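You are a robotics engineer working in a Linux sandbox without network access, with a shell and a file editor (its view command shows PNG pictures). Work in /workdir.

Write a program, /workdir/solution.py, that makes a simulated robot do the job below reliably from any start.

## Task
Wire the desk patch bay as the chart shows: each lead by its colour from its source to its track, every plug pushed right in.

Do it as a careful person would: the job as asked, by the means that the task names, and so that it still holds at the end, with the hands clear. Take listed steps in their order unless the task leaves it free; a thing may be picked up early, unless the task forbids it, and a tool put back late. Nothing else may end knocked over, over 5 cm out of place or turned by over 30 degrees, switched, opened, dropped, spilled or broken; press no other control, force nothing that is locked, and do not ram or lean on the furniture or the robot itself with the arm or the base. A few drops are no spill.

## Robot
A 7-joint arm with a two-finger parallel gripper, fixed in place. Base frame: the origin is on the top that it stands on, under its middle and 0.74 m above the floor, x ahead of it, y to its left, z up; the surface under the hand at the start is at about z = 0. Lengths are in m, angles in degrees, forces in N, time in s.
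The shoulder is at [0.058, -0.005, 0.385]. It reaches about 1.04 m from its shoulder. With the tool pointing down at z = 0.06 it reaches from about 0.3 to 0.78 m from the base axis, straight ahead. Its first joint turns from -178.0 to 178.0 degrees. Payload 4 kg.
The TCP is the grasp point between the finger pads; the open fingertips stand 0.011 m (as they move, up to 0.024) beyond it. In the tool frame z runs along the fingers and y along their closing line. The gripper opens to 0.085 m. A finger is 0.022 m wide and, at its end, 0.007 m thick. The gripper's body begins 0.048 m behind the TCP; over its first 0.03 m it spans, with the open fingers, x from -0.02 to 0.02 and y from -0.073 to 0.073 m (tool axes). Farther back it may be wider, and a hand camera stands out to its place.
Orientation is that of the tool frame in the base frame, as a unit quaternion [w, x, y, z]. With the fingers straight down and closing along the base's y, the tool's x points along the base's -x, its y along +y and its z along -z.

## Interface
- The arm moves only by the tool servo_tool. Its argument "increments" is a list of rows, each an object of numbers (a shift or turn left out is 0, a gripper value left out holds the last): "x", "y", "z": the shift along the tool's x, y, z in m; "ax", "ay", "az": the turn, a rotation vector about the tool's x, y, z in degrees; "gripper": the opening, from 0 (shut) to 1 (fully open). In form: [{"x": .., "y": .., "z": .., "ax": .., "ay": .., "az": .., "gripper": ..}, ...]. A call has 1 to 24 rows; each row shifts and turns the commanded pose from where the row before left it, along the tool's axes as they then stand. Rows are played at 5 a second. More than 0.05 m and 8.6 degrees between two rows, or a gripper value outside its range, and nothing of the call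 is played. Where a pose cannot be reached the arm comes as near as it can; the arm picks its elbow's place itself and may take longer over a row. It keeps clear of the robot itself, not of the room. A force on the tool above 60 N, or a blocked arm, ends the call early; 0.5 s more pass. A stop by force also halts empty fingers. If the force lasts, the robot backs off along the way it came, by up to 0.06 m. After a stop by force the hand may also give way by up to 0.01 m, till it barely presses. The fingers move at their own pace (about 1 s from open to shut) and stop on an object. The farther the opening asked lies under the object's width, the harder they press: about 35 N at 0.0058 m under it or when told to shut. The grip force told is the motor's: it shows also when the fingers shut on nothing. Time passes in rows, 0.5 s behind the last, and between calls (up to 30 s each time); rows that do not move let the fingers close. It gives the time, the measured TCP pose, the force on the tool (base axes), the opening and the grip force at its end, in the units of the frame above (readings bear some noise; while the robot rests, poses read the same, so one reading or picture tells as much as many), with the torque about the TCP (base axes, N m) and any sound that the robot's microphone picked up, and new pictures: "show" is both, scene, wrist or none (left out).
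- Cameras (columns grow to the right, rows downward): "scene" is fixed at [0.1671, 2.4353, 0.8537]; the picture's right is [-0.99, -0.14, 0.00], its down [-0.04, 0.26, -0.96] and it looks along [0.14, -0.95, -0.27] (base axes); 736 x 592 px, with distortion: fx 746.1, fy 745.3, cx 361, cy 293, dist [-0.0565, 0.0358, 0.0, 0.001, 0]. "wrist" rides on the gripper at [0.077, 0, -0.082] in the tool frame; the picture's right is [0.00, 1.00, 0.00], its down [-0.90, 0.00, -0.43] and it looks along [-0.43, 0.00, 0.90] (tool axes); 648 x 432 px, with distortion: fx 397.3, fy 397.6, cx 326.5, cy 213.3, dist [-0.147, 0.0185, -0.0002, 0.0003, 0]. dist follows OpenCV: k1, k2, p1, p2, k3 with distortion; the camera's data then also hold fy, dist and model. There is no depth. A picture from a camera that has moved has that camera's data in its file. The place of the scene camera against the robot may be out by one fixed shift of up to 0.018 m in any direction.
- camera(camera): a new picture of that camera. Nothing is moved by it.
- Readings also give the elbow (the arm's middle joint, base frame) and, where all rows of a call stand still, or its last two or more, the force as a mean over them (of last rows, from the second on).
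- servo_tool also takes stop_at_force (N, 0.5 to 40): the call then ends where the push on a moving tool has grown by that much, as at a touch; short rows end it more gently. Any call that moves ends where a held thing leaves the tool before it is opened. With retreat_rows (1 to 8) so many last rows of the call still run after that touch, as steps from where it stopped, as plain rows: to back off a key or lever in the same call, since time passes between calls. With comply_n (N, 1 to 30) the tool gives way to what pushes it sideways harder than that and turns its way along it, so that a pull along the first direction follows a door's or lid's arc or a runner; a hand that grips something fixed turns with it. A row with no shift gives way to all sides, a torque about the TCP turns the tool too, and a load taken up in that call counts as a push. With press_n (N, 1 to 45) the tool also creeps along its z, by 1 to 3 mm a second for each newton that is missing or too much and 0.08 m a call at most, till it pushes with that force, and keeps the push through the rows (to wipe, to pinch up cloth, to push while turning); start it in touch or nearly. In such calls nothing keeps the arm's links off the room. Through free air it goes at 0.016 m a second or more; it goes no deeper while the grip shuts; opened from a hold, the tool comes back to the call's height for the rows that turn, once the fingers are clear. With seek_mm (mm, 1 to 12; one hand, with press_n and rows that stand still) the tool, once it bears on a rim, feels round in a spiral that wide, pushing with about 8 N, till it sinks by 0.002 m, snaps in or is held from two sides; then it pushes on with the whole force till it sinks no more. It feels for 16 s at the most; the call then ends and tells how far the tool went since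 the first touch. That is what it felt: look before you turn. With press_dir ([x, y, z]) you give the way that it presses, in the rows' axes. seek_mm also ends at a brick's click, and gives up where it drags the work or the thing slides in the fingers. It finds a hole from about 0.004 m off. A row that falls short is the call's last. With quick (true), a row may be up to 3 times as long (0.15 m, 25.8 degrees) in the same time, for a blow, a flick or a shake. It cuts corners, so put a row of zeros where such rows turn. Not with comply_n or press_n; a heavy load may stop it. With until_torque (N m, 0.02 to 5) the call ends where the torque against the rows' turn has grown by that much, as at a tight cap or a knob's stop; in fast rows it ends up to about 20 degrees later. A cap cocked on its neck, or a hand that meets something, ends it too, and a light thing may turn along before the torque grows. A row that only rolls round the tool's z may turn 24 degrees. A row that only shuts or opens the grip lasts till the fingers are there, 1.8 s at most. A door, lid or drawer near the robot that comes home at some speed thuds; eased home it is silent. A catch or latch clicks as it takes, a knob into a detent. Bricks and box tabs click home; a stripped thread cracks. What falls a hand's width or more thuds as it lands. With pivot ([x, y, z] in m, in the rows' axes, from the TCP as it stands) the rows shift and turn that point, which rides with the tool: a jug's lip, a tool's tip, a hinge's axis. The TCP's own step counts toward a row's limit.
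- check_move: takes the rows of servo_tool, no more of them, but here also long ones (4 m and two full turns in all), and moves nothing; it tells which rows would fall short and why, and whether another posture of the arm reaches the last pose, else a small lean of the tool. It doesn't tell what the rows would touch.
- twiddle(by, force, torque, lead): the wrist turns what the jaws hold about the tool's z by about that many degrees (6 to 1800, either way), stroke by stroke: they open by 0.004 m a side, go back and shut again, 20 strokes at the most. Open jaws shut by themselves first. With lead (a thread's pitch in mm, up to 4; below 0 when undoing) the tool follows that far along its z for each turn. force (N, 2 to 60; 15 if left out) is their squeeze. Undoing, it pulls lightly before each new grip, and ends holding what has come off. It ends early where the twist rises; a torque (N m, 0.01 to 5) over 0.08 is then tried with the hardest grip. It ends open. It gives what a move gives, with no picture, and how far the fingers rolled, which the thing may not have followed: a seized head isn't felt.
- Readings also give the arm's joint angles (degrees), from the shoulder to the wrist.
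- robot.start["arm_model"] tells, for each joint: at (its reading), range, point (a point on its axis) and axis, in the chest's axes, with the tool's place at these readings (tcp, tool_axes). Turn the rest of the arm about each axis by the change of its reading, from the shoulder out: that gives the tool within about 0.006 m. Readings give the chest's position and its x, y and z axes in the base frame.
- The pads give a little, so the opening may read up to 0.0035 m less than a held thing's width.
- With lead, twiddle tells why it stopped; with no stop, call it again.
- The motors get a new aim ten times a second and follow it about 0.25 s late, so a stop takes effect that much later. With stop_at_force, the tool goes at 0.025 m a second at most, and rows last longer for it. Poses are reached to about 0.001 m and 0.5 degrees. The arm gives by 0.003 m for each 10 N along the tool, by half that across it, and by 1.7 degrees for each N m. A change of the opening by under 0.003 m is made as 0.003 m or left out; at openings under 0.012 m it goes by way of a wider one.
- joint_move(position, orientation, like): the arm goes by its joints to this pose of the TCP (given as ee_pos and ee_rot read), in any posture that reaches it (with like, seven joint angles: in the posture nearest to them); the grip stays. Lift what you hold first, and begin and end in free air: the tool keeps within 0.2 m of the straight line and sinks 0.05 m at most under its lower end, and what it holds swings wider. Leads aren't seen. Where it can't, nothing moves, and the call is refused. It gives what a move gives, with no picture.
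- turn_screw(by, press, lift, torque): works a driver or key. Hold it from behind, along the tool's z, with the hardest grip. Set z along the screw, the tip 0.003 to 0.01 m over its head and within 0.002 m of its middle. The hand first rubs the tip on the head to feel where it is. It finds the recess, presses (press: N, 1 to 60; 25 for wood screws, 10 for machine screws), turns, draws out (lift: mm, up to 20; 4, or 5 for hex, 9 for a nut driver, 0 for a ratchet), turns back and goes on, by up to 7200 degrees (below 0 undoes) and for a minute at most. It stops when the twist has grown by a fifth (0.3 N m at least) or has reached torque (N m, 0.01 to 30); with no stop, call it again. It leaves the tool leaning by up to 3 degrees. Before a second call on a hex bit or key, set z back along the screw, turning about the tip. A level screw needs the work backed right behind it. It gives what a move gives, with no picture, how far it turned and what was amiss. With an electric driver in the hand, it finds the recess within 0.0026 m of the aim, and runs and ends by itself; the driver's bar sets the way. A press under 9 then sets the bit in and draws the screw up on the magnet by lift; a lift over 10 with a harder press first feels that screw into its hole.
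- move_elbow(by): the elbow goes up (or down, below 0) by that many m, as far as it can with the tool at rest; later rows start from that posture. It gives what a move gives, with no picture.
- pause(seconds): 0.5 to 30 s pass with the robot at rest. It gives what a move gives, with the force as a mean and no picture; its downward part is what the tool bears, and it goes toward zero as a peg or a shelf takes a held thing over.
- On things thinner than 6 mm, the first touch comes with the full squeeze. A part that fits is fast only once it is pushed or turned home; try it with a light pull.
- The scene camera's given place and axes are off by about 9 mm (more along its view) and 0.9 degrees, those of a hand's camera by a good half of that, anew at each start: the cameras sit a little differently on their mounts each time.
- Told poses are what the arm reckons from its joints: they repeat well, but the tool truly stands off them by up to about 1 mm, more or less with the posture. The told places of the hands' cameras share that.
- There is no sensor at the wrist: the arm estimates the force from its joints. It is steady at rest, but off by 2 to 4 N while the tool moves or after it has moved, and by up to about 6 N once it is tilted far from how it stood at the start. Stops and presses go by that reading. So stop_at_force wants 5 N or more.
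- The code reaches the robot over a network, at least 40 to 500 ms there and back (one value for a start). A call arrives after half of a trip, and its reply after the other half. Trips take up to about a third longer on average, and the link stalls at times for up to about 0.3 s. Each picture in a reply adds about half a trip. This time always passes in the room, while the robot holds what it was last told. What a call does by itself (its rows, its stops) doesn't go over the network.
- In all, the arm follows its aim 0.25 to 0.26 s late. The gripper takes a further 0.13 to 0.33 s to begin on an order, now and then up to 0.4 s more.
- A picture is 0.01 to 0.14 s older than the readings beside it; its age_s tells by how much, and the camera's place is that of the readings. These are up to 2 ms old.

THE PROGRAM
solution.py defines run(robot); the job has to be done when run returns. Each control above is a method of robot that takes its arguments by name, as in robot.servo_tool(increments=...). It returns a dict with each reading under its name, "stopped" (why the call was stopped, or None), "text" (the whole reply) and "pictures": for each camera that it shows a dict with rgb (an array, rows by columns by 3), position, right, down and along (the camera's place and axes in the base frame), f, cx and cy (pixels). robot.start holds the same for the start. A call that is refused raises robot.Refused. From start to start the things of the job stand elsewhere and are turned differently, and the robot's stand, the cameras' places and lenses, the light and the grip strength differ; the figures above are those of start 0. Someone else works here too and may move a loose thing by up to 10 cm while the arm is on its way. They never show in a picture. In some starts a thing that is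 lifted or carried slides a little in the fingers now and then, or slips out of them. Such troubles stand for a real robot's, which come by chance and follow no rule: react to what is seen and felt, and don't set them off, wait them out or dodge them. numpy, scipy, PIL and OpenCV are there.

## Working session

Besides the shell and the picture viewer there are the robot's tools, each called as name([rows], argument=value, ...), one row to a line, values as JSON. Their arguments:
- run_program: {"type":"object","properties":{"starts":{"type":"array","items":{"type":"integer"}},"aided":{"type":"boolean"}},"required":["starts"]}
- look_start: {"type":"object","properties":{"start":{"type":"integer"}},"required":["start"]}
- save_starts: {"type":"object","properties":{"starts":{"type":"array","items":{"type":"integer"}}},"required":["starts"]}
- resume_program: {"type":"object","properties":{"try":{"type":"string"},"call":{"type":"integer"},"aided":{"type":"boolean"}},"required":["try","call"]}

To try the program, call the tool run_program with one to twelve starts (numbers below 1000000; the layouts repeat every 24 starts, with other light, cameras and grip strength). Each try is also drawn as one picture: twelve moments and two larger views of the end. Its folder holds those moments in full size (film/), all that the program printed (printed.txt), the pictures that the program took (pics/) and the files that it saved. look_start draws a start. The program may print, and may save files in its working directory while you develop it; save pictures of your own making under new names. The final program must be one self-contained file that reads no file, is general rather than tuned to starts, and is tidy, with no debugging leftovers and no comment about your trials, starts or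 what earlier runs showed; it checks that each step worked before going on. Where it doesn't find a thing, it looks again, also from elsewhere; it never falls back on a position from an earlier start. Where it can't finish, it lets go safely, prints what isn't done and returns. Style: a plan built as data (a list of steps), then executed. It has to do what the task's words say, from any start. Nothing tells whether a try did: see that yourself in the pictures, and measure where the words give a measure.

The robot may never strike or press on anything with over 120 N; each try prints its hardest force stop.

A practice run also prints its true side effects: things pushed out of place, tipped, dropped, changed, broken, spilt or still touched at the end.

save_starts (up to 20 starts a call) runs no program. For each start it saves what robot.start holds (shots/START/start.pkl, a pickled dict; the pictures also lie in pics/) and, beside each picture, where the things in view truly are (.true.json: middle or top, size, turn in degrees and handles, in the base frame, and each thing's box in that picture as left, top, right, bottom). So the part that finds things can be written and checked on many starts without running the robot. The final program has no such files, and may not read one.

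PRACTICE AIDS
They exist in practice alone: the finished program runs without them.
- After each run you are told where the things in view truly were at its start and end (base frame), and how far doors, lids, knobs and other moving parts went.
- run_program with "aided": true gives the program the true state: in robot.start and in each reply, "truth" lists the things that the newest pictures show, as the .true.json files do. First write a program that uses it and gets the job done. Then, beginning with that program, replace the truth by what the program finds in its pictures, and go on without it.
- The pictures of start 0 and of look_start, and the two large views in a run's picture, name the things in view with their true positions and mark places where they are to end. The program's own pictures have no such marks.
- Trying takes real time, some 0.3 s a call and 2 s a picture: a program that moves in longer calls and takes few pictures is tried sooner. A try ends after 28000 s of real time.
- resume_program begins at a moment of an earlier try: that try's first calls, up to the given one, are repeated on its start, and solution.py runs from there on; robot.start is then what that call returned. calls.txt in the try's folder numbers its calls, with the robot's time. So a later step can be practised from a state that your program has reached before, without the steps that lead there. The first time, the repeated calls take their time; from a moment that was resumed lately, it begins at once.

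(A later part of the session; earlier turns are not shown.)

```bash
cd /workdir && cat src/g_room.py
```

```text
# ---------------------------------------------------------------- free room and routes

PLATE = Box((-0.15, -0.22, 0.065), (0.12, 0.22, 0.1))
DANGLE = 0.35


class Room:
    """What the hand has to keep clear of: solids, standing plugs, and the cables between them."""

    def __init__(self, arm):
        self.arm = arm
        shoulder = arm.joints.shoulder
        self.solids = {"plate": PLATE,
                       "column": Box(flat(shoulder) - [0.05, 0.05, 0], shoulder + [0.05, 0.05, 0.06])}
        self.pegs, self.cords = {}, {}
        self.shapes = {}
        self.front = np.zeros(3)

    def shape(self, gap):
        """The hand's boxes, and points on the outlines of its fingers and of the rest."""
        key = round(gap, 3)
        if key not in self.shapes:
            boxes = hand_boxes(key)
            self.shapes[key] = boxes, [np.concatenate([box.edges(0.012) for box in part])
                                       for part in (boxes[:4], boxes[4:])]
        return self.shapes[key]

    def clearance(self, p, R, gap):
        """By pose: the room round the fingers (the table left out), and round the rest of the hand."""
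        result = []
        for k, outline in enumerate(self.shape(gap)[1]):
            points = outline @ R.transpose(0, 2, 1) + p[:, None]
            least = points[..., 2].min(1) if k else np.full(len(p), 1.0)
            for solid in self.solids.values():
                least = np.minimum(least, solid.distance(points).min(1))
            result.append(least)
        return result

    def distances(self, p, R, gap, things):
        """By pose and by point of these things: its distance from the hand."""
        points = np.concatenate([[UP * 9.0], *things])
        local = (points - p[:, None]) @ R
        return np.min([box.distance(local) for box in self.shape(gap)[0]], 0)

    def brush(self, p, R, gap):
        """By pose: how much the hand is in the way of the cables."""
        return ramp(self.distances(p, R, gap, self.cords.values()), 0.015, -0.01).sum(1)

    def passable(self, path, gap, hang):
        p, R = stacked(along_path(path, 0.025, 8))
        if self.arm.joints.ease(p, R)[1:].min() < 0:
            return False
        leads = [*self.pegs.values(), *self.cords.values()]
        rooms = [(np.minimum(np.minimum(*self.clearance(p, R, gap)), p[:, 2] - PAD_END), 0.025),
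                 (self.distances(p, R, gap, leads).min(1), 0.035)]
        if hang:
            below = p[:, None] - UP * np.linspace(0.05, hang - 0.06, 10)[:, None]
            near = [solid.distance(below).min(1) for solid in self.solids.values()]
            near += [cKDTree(points).query(below)[0].min(1) for points in leads]
            rooms.append((np.min(near, 0), 0.09))
        return all(room.min() >= min(margin, room[0] - 0.004, room[-1] - 0.004) for room, margin in rooms)

    def raised(self, pose, height, hang=0.0):
        """The pose lifted to a height, and drawn in or out to where the arm reaches it well.

        With a dangling lead the hand also comes upright, as far as the wrist allows.
        """
        joints = self.arm.joints
        pose = pose + UP * max(height - pose.p[2], 0.0)
        if hang:
            down = unit(unit(flat(pose.p - joints.shoulder)) * 0.55 * ramp(height, 0.42, 0.6) - UP)
            pose = Pose(pose.p, turn(np.cross(pose.R[:, 2], down), between(pose.R[:, 2], down)) @ pose.R)
        wrist = pose.p - joints.hand * pose.R[:, 2] - joints.shoulder
        near, far = (np.sqrt(max(r ** 2 - wrist[2] ** 2, 0.03)) for r in (0.36, 0.69))
        out = np.linalg.norm(wrist[:2])
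        return pose + unit(flat(wrist)) * (np.clip(out, near, far) - out)

    def arc(self, start, goal, long_way):
        """Poses from start to goal that carry the wrist round the robot and turn the hand evenly."""
        joints = self.arm.joints

        def parts(pose):
            wrist = pose.p - joints.hand * pose.R[:, 2] - joints.shoulder
            R = turn(UP, -bearing(wrist)) @ pose.R
            tilt = unit(np.cross(-UP, R[:, 2])) * between(-UP, R[:, 2])
            yaw = bearing(Rotation.from_rotvec(-tilt, degrees=True).apply(R[:, 0]))
            return np.array([bearing(wrist), yaw, *tilt, np.linalg.norm(wrist[:2]), wrist[2]])

        first = parts(start)
        change = parts(goal) - first
        change[:2] = wrap(change[:2])
        change[1] -= 360 * np.sign(change[1]) * long_way
        count = max(int(np.abs(change[:5]).max() // 30) + 1, 4)
        poses = []
        for v in first + np.arange(1, count + 1)[:, None] / count * change:
            R = (turn(UP, v[0]) @ Rotation.from_rotvec(v[2:5], degrees=True).as_matrix()
                 @ axes(-UP, heading(v[1])))
            wrist = joints.shoulder + heading(v[0]) * v[5] + UP * v[6]
            poses.append(Pose(wrist + joints.hand * R[:, 2], R))
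        return poses

    def routes(self, start, goal, gap, hang):
        """Free paths from start to goal: one for each way round that the hand may turn."""
        shapes = [(height, 0.0) for height in (0.0, 0.16, 0.3, 0.42)]
        if hang:
            shapes = itertools.product(hang + np.array([0.04, 0.11, 0.18, 0.25]), (0.0, 0.08, 0.16))
        for long_way, options in zip((False, True), itertools.tee(shapes)):
            for height, bow in options:
                a, b = (self.raised(q, height, hang) if height else q for q in (start, goal))
                arc = self.arc(a, b, long_way)
                arc = [pose + self.front * bow * np.sin(np.pi * (k + 1) / len(arc)) for k, pose in enumerate(arc)]
                if self.passable([start, a, *arc, goal], gap, hang):
                    yield [a, *arc, goal]
                    break

    def travel(self, goal, then=(), hang=0.0):
        """Goes to goal in a posture from which the poses in then can be followed.

        hang is the length of what dangles from the hand.
        """
        arm = self.arm
        height = 0.6 if hang else 0.42
        perch = self.raised(goal, height, hang)
        for posture in [None, *arm.joints.postures([perch, goal, *then])]:
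            if posture is not None and not (self.rise(height, hang) and arm.swing(perch, posture)):
                continue
            for route in self.routes(arm.pose, goal, arm.gap, hang):
                if arm.can_follow([*route, *then]):
                    arm.move(route, step=0.025 if hang else 0.045)
                    if np.linalg.norm(arm.pose.p - goal.p) < 0.02 and arm.pose.angle_to(goal) < 4:
                        return True
        return False

    def rise(self, height, hang=0.0):
        arm = self.arm
        top = self.raised(arm.pose, height, hang)
        for path in ([arm.pose, top], [arm.pose, arm.pose + UP * 0.08, top]):
            if self.passable(path, arm.gap, 0.0):
                arm.move(path[1:], step=0.03)
                return True
        return False

    def onward(self, grip, path):
        """The poses from a grip to the end of a path, with a dangling lead and in one posture."""
        for route in self.routes(grip.lifted, path[0], 2 * grip.radius, DANGLE):
            poses = [grip.lifted, *route, *path[1:]]
            if self.arm.joints.postures([grip.before, grip.pose, *poses]):
                return poses
        return None

    def viewpoints(self, target, distances, elevations):
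        """Free and reachable tool poses that see target above the fingers, the nearest first."""
        arm = self.arm
        poses = []
        for distance, elevation, side, roll in itertools.product(
                distances, np.radians(elevations), np.arange(0.0, 360.0, 30.0), np.arange(0.0, 360.0, 45.0)):
            way = heading(side) * np.cos(elevation) + UP * np.sin(elevation)
            eye, up = target + way * distance, turn(way, roll) @ -unit(heading(side) - way * (way @ heading(side)))
            if not any(solid.hides(eye, target + way * 0.02) for solid in self.solids.values()):
                poses.append(arm.aimed(eye, target - up * distance * 0.15, up))
        if not poses:
            return []
        p, R = stacked(poses)
        strain = arm.joints.strain(p, R, arm.angles[5] < 0)
        keep = np.flatnonzero((strain < 3) & (p[:, 2] > 0.08) & (R[:, 2, 2] < -0.4))
        cost = (strain + np.linalg.norm(p - arm.pose.p, axis=1) / 0.5
                + [pose.angle_to(arm.pose) / 120 for pose in poses])
        keep = keep[np.argsort(cost[keep])][:250]
        if len(keep):
            room = np.minimum(np.minimum(*self.clearance(p[keep], R[keep], arm.gap)),
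                              self.distances(p[keep], R[keep], arm.gap, self.cords.values()).min(1))
            keep = keep[room > 0.04]
        return [poses[k] for k in keep]
```

```bash
cd /workdir && cat src/h_plan.py
```

```text
# ---------------------------------------------------------------- grips and carries

OPEN = 0.028
RELEASE = 0.024
HOVER = 0.012
REST = 0.205
LEAN = 45.0
PLUG_ANGLES = (30, 35, 40, 45, 50, 55, 60)


def plug_bite(height):
    """How far the pads reach past a plug's axis: to the ground if that is near."""
    return max(height - 0.0006, 0.0057) if height < 0.014 else 0.008


class Grip:
    """A tool pose that pinches a plug or a piece of cable, and what it costs."""

    def __init__(self, plug, side, angle, bite, flip=False, radius=PLUG_RADIUS):
        """The hand comes from `side`, at `angle` to the plug, and reaches `bite` past its axis."""
        sin, cos = np.sin(np.radians(angle)), np.cos(np.radians(angle))
        R = axes(plug.way * cos - side * sin, plug.way * sin + side * cos)
        corner = np.array([-PAD_HALF * np.sign(cos), 0.0, PAD_END])
        p = plug.at(-0.005 * np.sign(cos)) - side * bite - R @ corner
        self.pose = Pose(p, R * [-1, -1, 1] if flip else R)
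        self.plug, self.side, self.angle, self.bite, self.flip = plug, side, angle, bite, flip
        self.held = plug.moved(self.pose.inverse())
        self.radius, self.cost = radius, 0.0

    @property
    def before(self):
        return self.pose + (self.side * 0.04 - self.pose.R[:, 2] * 0.03)

    @property
    def lifted(self):
        return self.pose + UP * 0.06

    @property
    def drop_height(self):
        """How high the held thing's middle is let go, with all of it just over the table."""
        return max(self.radius, self.bite) + 0.003 + TIP * abs(self.plug.way[2])

    def fitted(self, plug):
        """The same grip for a corrected plug."""
        side = unit(self.side - plug.way * (self.side @ plug.way))
        bite = plug_bite(plug.middle[2]) if plug.middle[2] < 0.02 else self.bite
        return Grip(plug, side, self.angle, bite, self.flip)


def held_at(angle):
    """A plug in the tool's frame, as a grip at this angle takes it off the table."""
    return Grip(Plug(UP, heading(0.0)), UP, angle, plug_bite(PLUG_RADIUS)).held


def upright(held, facing, tip, lean=0.0):
    """The tool's pose that holds a plug straight down, the fingers leaning toward `facing`.

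    With lean, the plug's boot is tipped toward `facing`, so that the cable hangs on that side.
    """
    R = (turn(np.cross(UP, facing), lean) @ axes(-UP, -facing)
         @ axes(held.way, np.array([1.0, 0.0, -1.0])).T)
    return Pose(tip - R @ held.at(TIP), R)


def wrapping(facing, way):
    """The cost of a cable that leaves the hand this way: behind the fingers it winds round them."""
    return (np.maximum(between(facing, way) - 60, 0) / 30) ** 2


class Planner:
    CELL = 0.005

    def __init__(self, room, sight):
        self.room, self.sight = room, sight
        self.joints, self.bay = room.arm.joints, sight.bay
        self.back = self.bay.R[:, 1]
        self.known, self.shunned = {}, []
        self.taken = self.fan = None

    def map_table(self, views, but):
        ticks = np.arange(-0.75, 0.75, self.CELL)
        self.taken = ~self.sight.bare(views, level_grid(self.bay, ticks, ticks, 0.002 - BAY_HEIGHT), but)
        self.known.clear()

    def clutter(self, points):
        """Whether anything but bare table is under these points."""
        cells = np.clip(np.rint((self.bay.into(points) + 0.75) / self.CELL), 0, len(self.taken) - 1)
        return self.taken[cells[..., 1].astype(int), cells[..., 0].astype(int)] | (
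            PLATE.distance(flat(points) + UP * 0.08) < 0.03)

    def strip(self, start, way, length, width):
        """The share of a strip of the table that is not bare."""
        return self.clutter(level_grid(Pose(start, axes(UP, way)), np.arange(0.0, length, 0.007),
                                       np.arange(-width / 2, width / 2, 0.007))).mean()

    def crowding(self, p, R, gap, margin, but=None):
        """By pose: a cost for what is near the hand, and 100 or more for what is in its way."""
        room = self.room
        fingers, body = room.clearance(p, R, gap)
        pegs = room.distances(p, R, gap, [v for k, v in room.pegs.items() if k != but]).min(1) - PLUG_RADIUS
        return (100.0 * ((fingers < margin) | (body < 0.008) | (pegs < 0.003))
                + ramp(body, 0.03, 0.008) + ramp(pegs, 0.012, 0.003) + room.brush(p, R, gap) / 3)

    def priced(self, grips, gap, views):
        """The grips that can be taken, the cheapest first."""
        if not grips:
            return []
        p, R = stacked([grip.pose for grip in grips])
        before = stacked([grip.before for grip in grips])[0]
        cost = np.maximum(self.joints.strain(p, R), self.joints.strain(before, R)) + [g.cost for g in grips]
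        keep = np.argsort(cost)[:min(np.sum(cost < 100), 400)]
        if not len(keep):
            return []
        grips, p, R, before, cost = [grips[k] for k in keep], p[keep], R[keep], before[keep], cost[keep]
        cost += self.crowding(p, R, gap, 0.0003) + self.crowding(before, R, gap, 0.003) / 2
        ends = np.array(list(itertools.product((-PAD_HALF, 0.0, PAD_HALF), (-0.007, 0.0, 0.007), (-1, 1))))
        ends = np.column_stack([ends[:, 0], ends[:, 2] * (gap / 2 + 0.004 + ends[:, 1]), np.full(18, PAD_END)])
        ends = ends @ R.transpose(0, 2, 1) + p[:, None]
        cost += 100.0 * (ends[..., 2].min(1) < -0.0015)
        if views:
            low = ends[..., 2] < 0.012
            cost += 3 * np.sum(~self.sight.bare(views, flat(ends) + UP * 0.002) & low, 1) / (low.sum(1) + 0.1)
        for pose in self.shunned:
            cost += 3.0 * ((np.linalg.norm(p - pose.p, axis=1) < 0.02) & (R[:, :, 2] @ pose.R[:, 2] > 0.9))
        for grip, value in zip(grips, cost):
            grip.cost = value
        return sorted((grip for grip in grips if grip.cost < 50), key=lambda grip: grip.cost)

    def plug_grips(self, plug, views, angles=PLUG_ANGLES, flips=(False,)):
        top = axes(plug.way, UP + self.back * 1e-3)[:, 0]
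        height = plug.middle[2] - self.sight.ground(plug.middle)
        rolls = (0,) if height < 0.014 else np.arange(-180, 180, 20)
        grips = [Grip(plug, turn(plug.way, roll) @ top, angle, plug_bite(height), flip)
                 for roll, angle, flip in itertools.product(rolls, angles, flips)]
        return self.priced([grip for grip in grips if grip.pose.R[2, 2] < -0.3], OPEN, views)

    def any_grips(self, plugs, pieces, views):
        """Grips that are good enough to move a lead: on a plug from any side, or on the cable."""
        angles, flips = range(30, 151, 15), (False, True)
        grips = []
        for piece, skew, angle, flip in itertools.product(pieces, range(-36, 37, 18), angles, flips):
            skewed = Plug(piece.middle, turn(UP, skew) @ piece.way)
            grips.append(Grip(skewed, UP, angle, CABLE_RADIUS + 0.001, flip, CABLE_RADIUS))
            grips[-1].cost = 1.5 + abs(angle - 90) / 60 + (skew / 36) ** 2 + 2 * (1 - piece.score)
        grips = self.priced(grips, OPEN, views)
        grips += [grip for plug in plugs for grip in self.plug_grips(plug, views, angles, flips)]
        return sorted(grips, key=lambda grip: grip.cost)

    def entries(self, socket, held):
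        """(cost, facing) for the ways to hold a plug over a socket, the cheapest first."""
        facings = heading(bearing(self.back) + np.arange(0.0, 360.0, 10.0))
        p, R = stacked([upright(held, facing, self.bay.out(SOCKETS[socket])) for facing in facings])
        cost = np.maximum(self.joints.strain(p - UP * SHAFT, R), self.joints.strain(p + UP * 0.12, R))
        cost += self.crowding(p - UP * SHAFT, R, RELEASE, 0.001, socket)
        cost += np.mean([self.crowding(p + UP * rise, R, RELEASE, 0.001, socket) for rise in (0.0, 0.04)], 0)
        return sorted(((c, f) for c, f in zip(cost, facings) if c < 30), key=lambda entry: entry[0])

    def carry_cost(self, held, path):
        """The cost of what is near the hand and its plug on a path, and of the arm's strain."""
        p, R = stacked(along_path(path, 0.03, 15))
        plug = held.at(np.linspace(0.0, TIP, 4)) @ R.transpose(0, 2, 1) + p[:, None]
        near = cKDTree(np.concatenate([[UP * 9.0], *self.room.cords.values()])).query(plug)[0].min(1)
        return (self.crowding(p, R, 2 * PLUG_RADIUS, 0.003).max() + self.joints.strain(p, R).max()
                + ramp(near, 0.02, 0.005).sum() / 2)

    def eased(self, path):
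        """The path with the hand leaning in or out where the arm would not reach it well."""
        leans = np.array([0, 10, -10, 20, -20, 30, -30])
        options = [Pose(pose.p, turn(np.cross(UP, pose.p - self.joints.shoulder), lean) @ pose.R)
                   for pose in path for lean in leans]
        cost = self.joints.strain(*stacked(options)).reshape(len(path), -1) + np.abs(leans) / 20
        return [options[k * len(leans) + best] for k, best in enumerate(cost.argmin(1))]

    def descent(self, held, mouth, facing, top):
        """From the carrying height down to just above a socket, while the plug comes upright."""
        return [*self.eased([upright(held, facing, flat(mouth) + UP * top, LEAN),
                             upright(held, facing, flat(mouth) + UP * min(top - 0.03, 0.14), LEAN / 3)]),
                upright(held, facing, mouth + UP * 0.05), upright(held, facing, mouth + UP * HOVER)]

    def orbits(self, start, goal, track, height):
        """(cost, path) that take a tethered plug round its track toward goal, the hand upright.

        The cost is that of the twist that this puts into the cable.
        """
        anchor = flat(self.bay.out(SOCKETS[track]))
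        first, last = flat(start.p) - anchor, flat(goal.p) - anchor
        yaw = bearing(start.R[:, 1]) + 90
        turned = wrap(bearing(goal.R[:, 1]) + 90 - bearing(last) - yaw + bearing(first))
        radii = (min(np.linalg.norm(first), 0.13), 0.07, min(np.linalg.norm(last), 0.13))
        swing = wrap(bearing(last) - bearing(first))
        for swing in [swing] + [swing - 360 * np.sign(swing)] * bool(abs(swing) > 120):
            path = [Pose(anchor + heading(bearing(first) + swing * t) * np.interp(t, (0, 0.4, 1), radii)
                         + UP * max(height - 0.04 * (t == 0), start.p[2]),
                         axes(-UP, heading(yaw + (swing + turned) * t))) for t in np.arange(6) / 6]
            yield (((turned - swing) / 120) ** 2,
                   [start + (UP * 0.04 - unit(first) * 0.01), *self.eased(path)])

    def crossings(self, start, held, track, source, facing):
        """(cost, path) that take a tethered plug over the cables to its source, the cheapest first."""
        options = []
        for top in (0.13, 0.17, 0.21):
            descent = self.descent(held, self.bay.out(SOCKETS[source]), facing, top)
            for cost, path in self.orbits(start, descent[-1], track, top + 0.05):
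                options.append((cost + self.carry_cost(held, path + descent[:2]) + 8 * top, path + descent))
        return sorted((option for option in options if option[0] < 50), key=lambda option: option[0])

    def returns(self, start, grip, track):
        """Paths that lay a tethered plug back at its rest, the cheapest first."""
        options = []
        for degrees, height in itertools.product((0, 10, -10), (0.1, 0.16, 0.22)):
            rest = self.rest(track, self.fan[track] + degrees)
            laid = Grip(rest, UP, grip.angle, 0.0, grip.flip).pose + UP * 0.002
            above = laid + (UP * 0.05 - rest.way * 0.02)
            for cost, path in self.orbits(start, laid, track, height):
                path += [above, laid]
                options.append((cost / 3 + self.carry_cost(grip.held, path) + 4 * height + abs(degrees) / 10, path))
        return [path for cost, path in sorted(options, key=lambda option: option[0]) if cost < 50]

    def to_second(self, plug, views, track, source):
        """(cost, grip, facing, path) for a lead's second plug, the cheapest first."""
        anchor = self.bay.out(SOCKETS[track])
        home = anchor - self.bay.out(SOCKETS[source])
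        pairs = []
        for grip in self.plug_grips(plug, views):
            entries = [(cost + wrapping(facing, home) + between(facing, -self.back) / 60, facing)
                       for cost, facing in self.entries_at(source, grip.angle)]
            grip.cost += wrapping(np.cross(UP, grip.pose.R[:, 1]), flat(plug.middle - anchor))
            pairs += [(grip.cost + cost + (60 - grip.angle) / 20, grip, facing)
                      for cost, facing in sorted(entries, key=lambda entry: entry[0])[:6:2]]
        plans = []
        for cost, grip, facing in sorted(pairs, key=lambda pair: pair[0])[:16]:
            for extra, path in self.crossings(grip.pose, grip.held, track, source, facing):
                if self.joints.postures([grip.before, grip.pose, *path]):
                    plans.append((cost + extra, grip, facing, path))
                    break
            if len(plans) == 5:
                break
        return sorted(plans, key=lambda plan: plan[0])

    def entries_at(self, socket, angle):
        key = (socket, angle)
            self.known[key] = self.entries(socket, held_at(angle))

    def rest(self, track, degrees):
        """A lead's second plug as it waits on the table, so many degrees off the bay's front."""
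        way = turn(UP, degrees) @ -self.back
        return Plug(flat(self.bay.out(SOCKETS[track])) + way * REST + UP * PLUG_RADIUS, way)

    def litter(self, rest):
        return self.strip(rest.at(-0.08), rest.way, 0.15, 0.07)

    def rest_cost(self, track, rest):
        """The cost of laying a plug at a rest, and of gripping it there if it lies a little askew."""
        plugs = [Plug(rest.at(-0.015), turn(UP, skew) @ rest.way) for skew in (-12, 12)]
        again = np.mean([min([grip.cost for grip in self.plug_grips(plug, (), (40, 50))], default=12)
                         for plug in plugs])
        entries = [(cost + wrapping(facing, rest.way), facing) for cost, facing in self.entries_at(track, 45)]
        cost, facing = min(entries, key=lambda entry: entry[0], default=(0.0, rest.way))
        path = self.laying(held_at(45), track, facing, rest)[:-2]
        return again + cost + min(self.carry_cost(held_at(45), path), 12) + 20 * self.litter(rest)

    def spread_fan(self):
        """Chooses for each track the way in which its lead is laid out, side by side with the rest."""
        angles, fans, before = np.arange(-90.0, 91.0, 7.5), [(0.0, [])], None
        for column in range(6):
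            rests = [self.rest((TRACK, column), degrees) for degrees in angles]
            options = []
            for degrees, rest in zip(angles, rests):
                apart = [np.cross(q.way, rest.middle - q.middle)[2] for q in before] if before else [1.0]
                costs = [cost + 8 * ramp(gap, 0.085, 0.0) ** 2 for (cost, _), gap in zip(fans, apart)]
                best = int(np.argmin(costs))
                options.append((costs[best] + self.rest_cost((TRACK, column), rest) + (degrees / 60) ** 2,
                                fans[best][1] + [degrees]))
            fans, before = options, rests
        self.fan = {(TRACK, column): degrees for column, degrees in enumerate(min(fans)[1])}

    def rests(self, track):
        """(cost, plug) for the places near the planned one where a second plug may wait."""
        rests = [(self.rest(track, self.fan[track] + off), off) for off in (0, 7, -7, 15, -15, 25, -25)]
        return [(self.rest_cost(track, rest) + (off / 10) ** 2, rest) for rest, off in rests]

    def laying(self, held, socket, facing, rest):
        """The path that lays a dangling plug down at its rest and ends over the other one's socket."""
        mouth = self.bay.out(SOCKETS[socket])
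        yaw = wrap(bearing(facing) - bearing(rest.way))
        stops = ((0.15, 0.34, 0.0), (0.15, 0.3, 0.0), (0.1, 0.275, 0.1), (0.05, 0.23, 0.5))
        path = [upright(held, turn(UP, yaw * part) @ rest.way, flat(mouth) + rest.way * out + UP * height, LEAN)
                for out, height, part in stops]
        return self.eased(path) + self.descent(held, mouth, facing, 0.17)

    def to_first(self, held, socket, rests, entries):
        """(cost, facing, rest, path) for a lead's first plug, the cheapest first."""
        pairs = [(cost + extra + wrapping(facing, rest.way) + between(facing, rest.way) / 60, facing, rest)
                 for cost, facing in entries for extra, rest in rests]
        plans = []
        for cost, facing, rest in sorted(pairs, key=lambda pair: pair[0])[:40:2]:
            path = self.laying(held, socket, facing, rest)
            cost += self.carry_cost(held, path[:-2])
            if cost < 80 and self.joints.postures(path):
                plans.append((cost, facing, rest, path))
                if len(plans) == 4:
                    break
        return sorted(plans, key=lambda plan: plan[0])

    def lanes(self, grip, track):
        """Paths that lay a gripped lead out on bare table, where a plug is then easily taken."""
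        by_plug = grip.radius == PLUG_RADIUS
        angle = np.median([a for a in PLUG_ANGLES if self.entries_at(track, a)] or [45])
        ends = level_grid(self.bay, np.arange(-0.45, 0.46, 0.05), np.arange(-0.3, 0.2, 0.04), -BAY_HEIGHT)
        ends = flat(ends.reshape(-1, 3))
        ends = ends[~self.clutter(ends[:, None] + 0.04 * heading(np.arange(0.0, 360.0, 30.0))).any(1)]
        lanes = []
        for way, twist in itertools.product(heading(np.arange(0.0, 360.0, 22.5)), (180,) if by_plug else (90, -90)):
            spin = turn(UP, bearing(way) + twist - bearing(grip.plug.way))
            laid = Pose(spin @ (grip.pose.p - grip.plug.middle) + UP * grip.drop_height, spin @ grip.pose.R)
            later = [Plug(way * length + UP * PLUG_RADIUS, turn(UP, skew) @ way) for length, skew in
                     (((0, 170), (0, 190)) if by_plug else itertools.product((0.15, 0.22), (-25, 25)))]
            poses = [laid, laid + (way * 0.33 + UP * 0.36), *(Grip(q, UP, angle, 0.0057).pose for q in later)]
            strain = np.max([self.joints.strain(ends + q.p, np.tile(q.R, (len(ends), 1, 1))) for q in poses], 0)
            for end, cost in zip(ends[strain < 3], strain[strain < 3]):
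                clutter = self.strip(end - way * 0.08, way, 0.48 if by_plug else 0.4, 0.13)
                if clutter < 0.1:
                    lanes.append((cost + 30 * clutter, [pose + end for pose in poses]))
        lanes = [(cost + self.crowding(*stacked(poses), OPEN, 0.0003).max(), poses[1::-1])
                 for cost, poses in sorted(lanes, key=lambda lane: lane[0])[:80]]
        return [path for cost, path in sorted(lanes, key=lambda lane: lane[0]) if cost < 50]
```

```bash
cd /workdir && cat src/i_job.py
```

```text
# ---------------------------------------------------------------- the job

PUSH_GAP = 0.008
SHOULDER = TIP + BARREL - SHAFT


class Job:
    def __init__(self, robot):
        self.arm = Arm(robot)
        self.room = Room(self.arm)
        self.views = []
        self.bay = self.sight = self.planner = self.holding = None
        self.wiring, self.last_seen = {}, {}

    # ---- looking

    def look(self):
        self.views = self.views[-39:] + [self.arm.look()]
        return self.views[-1]

    def look_round(self, target, distance, elevations, count):
        """Pictures of target from several sides."""
        views = []
        for _ in range(count):
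            views += filter(None, [self.look_at(target, (distance, distance * 1.2), elevations, views)])
        return views

    def map_table(self, but):
        self.planner.map_table([view for view in self.views if view.camera.p[2] > 0.2][-16:], but)

    def survey_the_cables(self):
        views = self.look_round(self.bay.out((0.0, -0.04, 0.03)), 0.38, (45, 60, 80), 4)
        for colour in self.wiring:
            if any(socket in self.room.pegs for socket in self.sockets(colour)):
                self.room.cords[colour] = self.sight.cable(views, colour)
        self.planner.known.clear()

    def look_at(self, target, distances, elevations, unlike=()):
        """A picture of target from another side than those in unlike, or None."""
        mount = self.arm.lens.mount
        sides = [view.camera.p - target for view in unlike]
        poses = [pose for pose in self.room.viewpoints(target, distances, elevations)
                 if all(between((pose @ mount).p - target, side) > 25 for side in sides)]
        if len(sides) > 1:
            poses.sort(key=lambda pose: abs(between((pose @ mount).p - target, np.cross(*sides[-2:])) - 90) < 18)
        for pose in poses[:12:3]:
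            if self.room.travel(pose):
                return self.look()
        return None

    def find_the_bay(self):
        arm, foot = self.arm, flat(self.arm.joints.shoulder)
        arm.open_to(OPEN)
        first = bearing(arm.pose.p - foot) / 2
        for reach, swing in itertools.product((0.46, 0.62, 0.32), (0, 35, -35, 70, -70)):
            way = heading(first + swing)
            if self.room.travel(arm.aimed(foot + way * 0.4 + UP * 0.62, foot + way * reach, way)):
                self.bay = find_bay(self.look())
                if self.bay:
                    return
        raise Halted("the patch bay was not found")

    def read_the_chart(self):
        self.look_at(self.bay.p, (0.5,), (70, 85), self.views[-1:])
        self.bay = facing_front(calibrate(self.arm.lens, self.views, self.bay)[0], self.views)
        tried = []
        for flip in (0, 0, 0, 180, 180, 180):
            bay = Pose(self.bay.p, turn(UP, flip) @ self.bay.R)
            target, mount = bay.out((0.0, 0.3, 0.12)), self.arm.lens.mount
            poses = [pose for pose in self.room.viewpoints(target, (0.45, 0.55), (50, 65))
                     if between(flat(target - (pose @ mount).p), bay.R[:, 1]) < 50 and pose.p[2] > 0.35
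                     and all(pose.angle_to(other) > 30 for other in tried)]
            if not any(self.room.travel(pose) for pose in poses[:4]):
                continue
            tried.append(self.arm.pose)
            found = find_chart(self.look(), bay)
            grey = table_grey(self.views, bay)
            self.wiring = found and read_chart(self.views[-1], found[1], grey)
            if self.wiring:
                self.bay = bay
                self.room.solids.update(chart_solids(found[0]), **bay_solids(bay))
                self.sight = Sight(bay, self.room, grey)
                return
        raise Halted("the chart could not be read")

    def measure_the_bay(self):
        """Takes close pictures with the hand turned and tilted, to fix the sockets and the camera."""
        arm, views = self.arm, []
        poses = self.room.viewpoints(self.bay.p, (0.26,), (50, 65, 85))
        while poses and len(views) < 6:
            apart = [min([pose.angle_to(view.tool) for view in views] + [70]) for pose in poses]
            pose = poses.pop(int(np.argmax(np.array(apart) - 0.15 * np.arange(len(poses)))))
            if self.room.travel(pose):
                views.append(self.look())
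        self.bay, count = calibrate(arm.lens, views, self.bay)
        if count < 24:
            raise Halted("too few sockets were seen")
        self.room.solids.update(bay_solids(self.bay))
        self.sight.bay, self.room.front = self.bay, -self.bay.R[:, 1]
        self.planner = Planner(self.room, self.sight)

    def look_over_table(self):
        places = ((-0.33, -0.05), (0.0, -0.2), (0.33, -0.05))
        views = [self.look_at(self.bay.out((x, y, -BAY_HEIGHT)), (0.55,), (55, 70, 85)) for x, y in places]
        return list(filter(None, views))

    def survey_the_table(self):
        views = self.look_over_table()
        for colour in self.wiring:
            plugs = self.sight.plugs(views, colour, self.is_loose)
            if plugs:
                self.last_seen[colour] = np.mean([plug.middle for plug in plugs], 0)
        self.map_table(COLOURS)
        self.planner.spread_fan()

    def far_to_near(self, row):
        side = np.sign(self.bay.into(self.arm.joints.shoulder)[0])
        return sorted(self.wiring, key=lambda colour: side * self.wiring[colour][row])

    def track_order(self):
        """The leads from the far end on, but each after those that lie where it is to be laid out."""
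        planner, order = self.planner, []

        def litter(but):
            self.map_table(but)
            rests = {colour: planner.rest(track, planner.fan[track])
                     for colour in self.wiring for track in self.sockets(colour)[:1]}
            return {colour: planner.strip(rest.at(-0.16), rest.way, 0.24, 0.12) for colour, rest in rests.items()}

        clear, by = litter(COLOURS), {other: litter(set(COLOURS) - {other}) for other in self.wiring}
        for colour in self.far_to_near(TRACK):
            order += [other for other in by if by[other][colour] > clear[colour] + 0.015] + [colour]
        return list(dict.fromkeys(order))

    def is_loose(self, place):
        """Whether a plug there would be a loose one on the table or the bay."""
        x, y, _ = self.bay.into(place)
        return abs(x) < 0.75 and -0.45 < y < 0.35 and all(
            np.linalg.norm(points[2] - place) > 0.018 for points in self.room.pegs.values())

    def find(self, colour):
        """The loose plugs of a colour that two close pictures agree on; searches if need be."""
        places = [self.last_seen[colour]] if colour in self.last_seen else []
        sweep = [self.bay.out((x, y, -BAY_HEIGHT)) for y in (-0.15, 0.1) for x in (0.0, -0.35, 0.35)]
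        while places or sweep:
            if not places:
                view = self.look_at(sweep.pop(0), (0.5,), (55, 70, 85))
                places = [plug.middle for plug in self.sight.plugs([view], colour, self.is_loose)] if view else []
                continue
            place, views = places.pop(0), []
            for _ in range(4):
                views += filter(None, [self.look_at(place, (0.3, 0.36), (45, 60, 75, 88), views)])
                plugs = self.sight.plugs(views, colour, self.is_loose) if views else []
                sure = [plug for plug in plugs if sum(self.sight.shows(view, colour, plug) for view in views) > 1]
                if plugs:
                    place = self.last_seen[colour] = np.mean([plug.middle for plug in sure or plugs], 0)
                if sure:
                    return sure, views
                if len(views) > 1 and not plugs:
                    break
        raise Halted(f"no loose {colour} plug was found")

    # ---- handling

    def take(self, colour, grip, views, then=()):
        """Closes in on a grip by eye and pinches there; None if the arm can't get there."""
        arm = self.arm
        if not self.room.travel(grip.before, [grip.pose, *then]):
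            return None
        self.planner.shunned.append(grip.pose)
        grip = self.checked(colour, grip, views)
        arm.move([grip.pose + grip.side * 0.016], step=0.015)
        grip = self.checked(colour, grip, self.views[-1:])
        free = arm.force
        arm.move([grip.pose + grip.side * 0.012, grip.pose], step=0.006)
        arm.move([grip.pose])
        if arm.force[2] - free[2] > 12:
            raise Halted("the fingers came down on something")
        arm.open_to(0.0)
        if not -0.0015 < arm.gap - 2 * grip.radius < 0.002:
            raise Halted(f"the fingers shut to {arm.gap * 1000:.1f} mm")
        self.planner.shunned.pop()
        grip.held = grip.plug.moved(arm.pose.inverse())
        self.holding = colour, grip
        return grip

    def checked(self, colour, grip, views):
        """The grip as a new picture from close by corrects it."""
        view = self.look()
        if grip.radius == CABLE_RADIUS:
            across = grip.plug.middle + np.outer(np.arange(-0.009, 0.0091, 0.001), grip.pose.R[:, 1])
            if self.sight.read(view, colour, across)[:, 0].max() > 0.4:
                return grip
        else:
            for others in (views, []):
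                plug = self.sight.settle([*others, view, view], colour, grip.plug)
                if self.sight.shows(view, colour, plug):
                    return grip.fitted(plug)
        raise Halted(f"the {colour} lead is not where it was")

    def measure_held(self, doubt):
        """Looks how the plug lies between the pads."""
        colour, grip = self.holding
        view = self.look()
        if self.arm.gap < PLUG_RADIUS:
            raise Halted(f"the {colour} plug has slipped out")
        grip.held = in_hand(view, grip.held, doubt)
        return grip.held

    def let_go(self):
        """Opens the fingers and draws the hand back and up."""
        arm, self.holding = self.arm, None
        arm.open_to(RELEASE)
        arm.shift(-0.03 * arm.pose.R[:, 2], 0.015)
        arm.shift(UP * 0.06 - 0.04 * arm.pose.R[:, 2], 0.025)
        arm.open_to(OPEN)

    def pick_up(self, colour, views, choices):
        """Lifts a lead by the first of the (grip, path) choices that the arm can do."""
        routed = [(grip, self.room.onward(grip, path)) for grip, path in choices]
        for grip, then in [choice for choice in routed if choice[1]] + [(g, [g.lifted]) for g, _ in routed[:2]]:
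            if self.take(colour, grip, views, then):
                self.arm.move([self.holding[1].lifted], step=0.02)
                return True
        return False

    def fetch(self, colour, plugs, views, track):
        """Takes a lead any way it can, and lays it where a plug can be gripped for its socket."""
        self.look_over_table()
        self.map_table([colour])
        grips = self.planner.any_grips(plugs, self.sight.pieces(views, colour, plugs), views)
        for grip in grips[:2] + grips[2:20:5]:
            lanes = self.planner.lanes(grip, track)
            if self.pick_up(colour, views, [(grip, lane) for lane in lanes[:4]]):
                return self.lay_down(colour, grip, lanes)
        raise Halted(f"the {colour} lead can't be reached")

    def lay_down(self, colour, grip, lanes):
        for start, end in lanes[:8]:
            if self.room.travel(start, [end], DANGLE):
                self.arm.servo([{}] * 5)
                self.arm.move([end], step=0.015)
                self.last_seen[colour] = flat(end.out(grip.held.middle) + (start.p - end.p) * (
                    0.2 if grip.radius == PLUG_RADIUS else 0.5))
                return self.let_go()
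        raise Halted(f"there is no way to a free place for the {colour} lead")

    def lay_back(self, colour, paths):
        """Lays the held plug of a lead that is in its track down at its rest."""
        for path in paths[:6]:
            if self.arm.can_follow(path):
                self.arm.move(path, step=0.02, angle=6)
                self.last_seen[colour] = flat(path[-1].p)
                return self.let_go()
        raise Halted(f"there is no way back to the {colour} plug's rest")

    def put_down(self):
        """Frees the hand after a step that did not work; a held lead is laid down first."""
        arm = self.arm
        if self.holding and self.arm.servo([{}])["finger_gap"] > CABLE_RADIUS:
            colour, grip = self.holding
            track = self.sockets(colour)[0]
            try:
                if track in self.room.pegs:
                    return self.lay_back(colour, self.planner.returns(arm.pose, grip, track))
                self.map_table([colour])
                return self.lay_down(colour, grip, self.planner.lanes(grip, track))
            except Halted:
                arm.shift(UP * min(0.07 - arm.pose.p[2], 0.0), 0.02, stop_at_force=8)
        self.let_go()

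    def first_end(self, colour):
        """Puts one of a lead's plugs into its track, and lays the other one down in front."""
        track, planner = self.sockets(colour)[0], self.planner
        for _ in range(3):
            self.look_at(self.bay.out((0.0, -0.2, -BAY_HEIGHT)), (0.55,), (65, 85))
            plugs, views = self.find(colour)
            self.map_table([colour, *self.room.cords])
            rests = planner.rests(track)
            plans = [(grip.cost + plan[0] + abs(grip.angle - 45) / 40, grip, plan[3])
                     for plug in plugs for grip in planner.plug_grips(plug, views)[:8]
                     for plan in planner.to_first(grip.held, track, rests, planner.entries_at(track, grip.angle))[:1]]
            plans.sort(key=lambda plan: plan[0])
            if not self.pick_up(colour, views, [plan[1:] for plan in plans[:4]]):
                self.fetch(colour, plugs, views, track)
                continue
            held = self.measure_held(2.0)
            for _, facing, rest, path in planner.to_first(held, track, rests, planner.entries(track, held)):
                if self.room.travel(path[0], [*path[1:], path[-1] + UP * -0.04], DANGLE):
                    self.arm.servo([{}] * 8)
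                    self.last_seen[colour] = rest.middle
                    self.arm.move(path[1:], step=0.015, angle=6)
                    self.insert(track, facing)
                    return self.survey_the_cables()
            raise Halted(f"there is no way to track {track[1] + 1}")
        raise Halted(f"the {colour} plugs can't be gripped")

    def second_end(self, colour):
        """Takes a lead's other plug over to its source."""
        track, source = self.sockets(colour)
        for _ in range(2):
            (plug, *_), views = self.find(colour)
            for cost, grip, facing, path in self.planner.to_second(plug, views, track, source):
                if cost < 20 and self.take(colour, grip, views, [*path, path[-1] + UP * -0.04]):
                    self.arm.move(path[:1], step=0.015)
                    change = upright(grip.held, facing, UP).inverse() @ upright(self.measure_held(2.0), facing, UP)
                    self.arm.move([pose @ change for pose in path[1:]], step=0.02, angle=6)
                    self.insert(source, facing)
                    return self.survey_the_cables()
            self.straighten(colour, plug, views, track)
        raise Halted(f"the second {colour} plug can't be gripped")

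    def straighten(self, colour, plug, views, track):
        """Takes a lead's second plug any way it can, and lays it at its rest."""
        for grip in self.planner.any_grips([plug], [], views)[:12:2]:
            paths = [path for path in self.planner.returns(grip.pose, grip, track)[:4]
                     if self.arm.joints.postures([grip.before, grip.pose, *path])]
            if paths and self.take(colour, grip, views, paths[0]):
                return self.lay_back(colour, paths)
        raise Halted(f"the second {colour} plug can't be reached")

    def sockets(self, colour):
        return tuple(zip((TRACK, SOURCE), self.wiring[colour]))

    def press(self, force, **options):
        """Pushes straight down with a force."""
        down = (-UP @ self.arm.pose.R).tolist()
        self.arm.servo([{}] * 10, press_n=force, press_dir=down, **options)

    def push(self, forces, free):
        """Pushes down harder and harder, giving way sideways in between, and eases off."""
        for force in forces:
            self.arm.shift(flat(self.arm.force - free) / 3000)
            self.press(force + free[2])
        self.ease_off(free)

    def ease_off(self, free):
        for _ in range(5):
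            load = self.arm.force - free
            if load[2] < 4:
                return
            self.arm.shift(load / 2500)

    def aim(self, socket, facing):
        """Brings the held plug's tip over a socket, by pictures of both; returns the socket's mouth."""
        arm = self.arm
        for _ in range(3):
            mouth, held, view = self.bay.out(SOCKETS[socket]), self.measure_held(0.7), self.views[-1]
            pixel = ring_centre(view, self.bay, SOCKETS[socket], 0.003)
            if pixel is not None:
                ray = unit(view.rays(pixel))
                mouth = view.camera.p + ray * ((mouth - view.camera.p) @ ray)
            hover = upright(held, facing, mouth + UP * HOVER)
            settled = np.linalg.norm(hover.p - arm.pose.p) < 0.003 and hover.angle_to(arm.pose) < 3
            arm.move([hover], step=0.006, angle=4)
            if settled:
                break
        return mouth

    def insert(self, socket, facing):
        arm, (colour, grip) = self.arm, self.holding
        for _ in range(3):
            mouth = self.aim(socket, facing)
            entry = upright(grip.held, facing, mouth + UP * 0.003)
            arm.move([entry], step=0.006)
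            arm.move([entry])
            free = arm.force
            arm.shift(UP * -0.012, 0.003, stop_at_force=6)
            if arm.pose.p[2] > entry.p[2] - 0.009:
                self.press(10, seek_mm=5)
            if arm.pose.p[2] < entry.p[2] - 0.009:
                break
            self.ease_off(free)
            arm.move([entry + UP * HOVER], step=0.006)
        else:
            raise Halted(f"the {colour} plug did not find its socket")
        self.push((14, 23), free)
        self.room.pegs[socket] = mouth + np.outer([0.0, 0.009, 0.018, 0.03, 0.043], UP)
        self.planner.known.clear()
        self.holding = None
        self.push_home(mouth, upright(grip.held, facing, mouth).R)

    def push_home(self, mouth, R):
        """Looks at a standing plug and, while it is not home, pushes it down by its shoulder."""
        arm, corner = self.arm, np.array([PAD_HALF, 0.0, PAD_END])
        arm.open_to(RELEASE)
        for forces in ((18, 30), (25, 42), (30, 44), None):
            proud = stands_proud(self.look(), mouth)
            if proud < 0.001:
                return self.let_go()
            if forces is None:
                raise Halted("the plug did not go home")
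            above = Pose(mouth + UP * (SHOULDER + proud + 0.005) - R @ corner, R)
            arm.move([arm.pose + UP * 0.005, above], step=0.01)
            arm.move([above])
            arm.open_to(PUSH_GAP)
            self.push(forces, arm.force)
            arm.open_to(RELEASE)


def run(robot):
    job = Job(robot)
    for step in (job.find_the_bay, job.read_the_chart, job.measure_the_bay, job.survey_the_table):
        step()
    plan = ([(job.first_end, colour) for colour in job.track_order()]
            + [(job.second_end, colour) for colour in job.far_to_near(SOURCE)])
    for step, colour in plan:
        track, source = job.sockets(colour)
        for _ in range(3):
            if (track in job.room.pegs) == (step == job.first_end) or source in job.room.pegs:
                break
            try:
                step(colour)
            except Halted:
                job.put_down()
```

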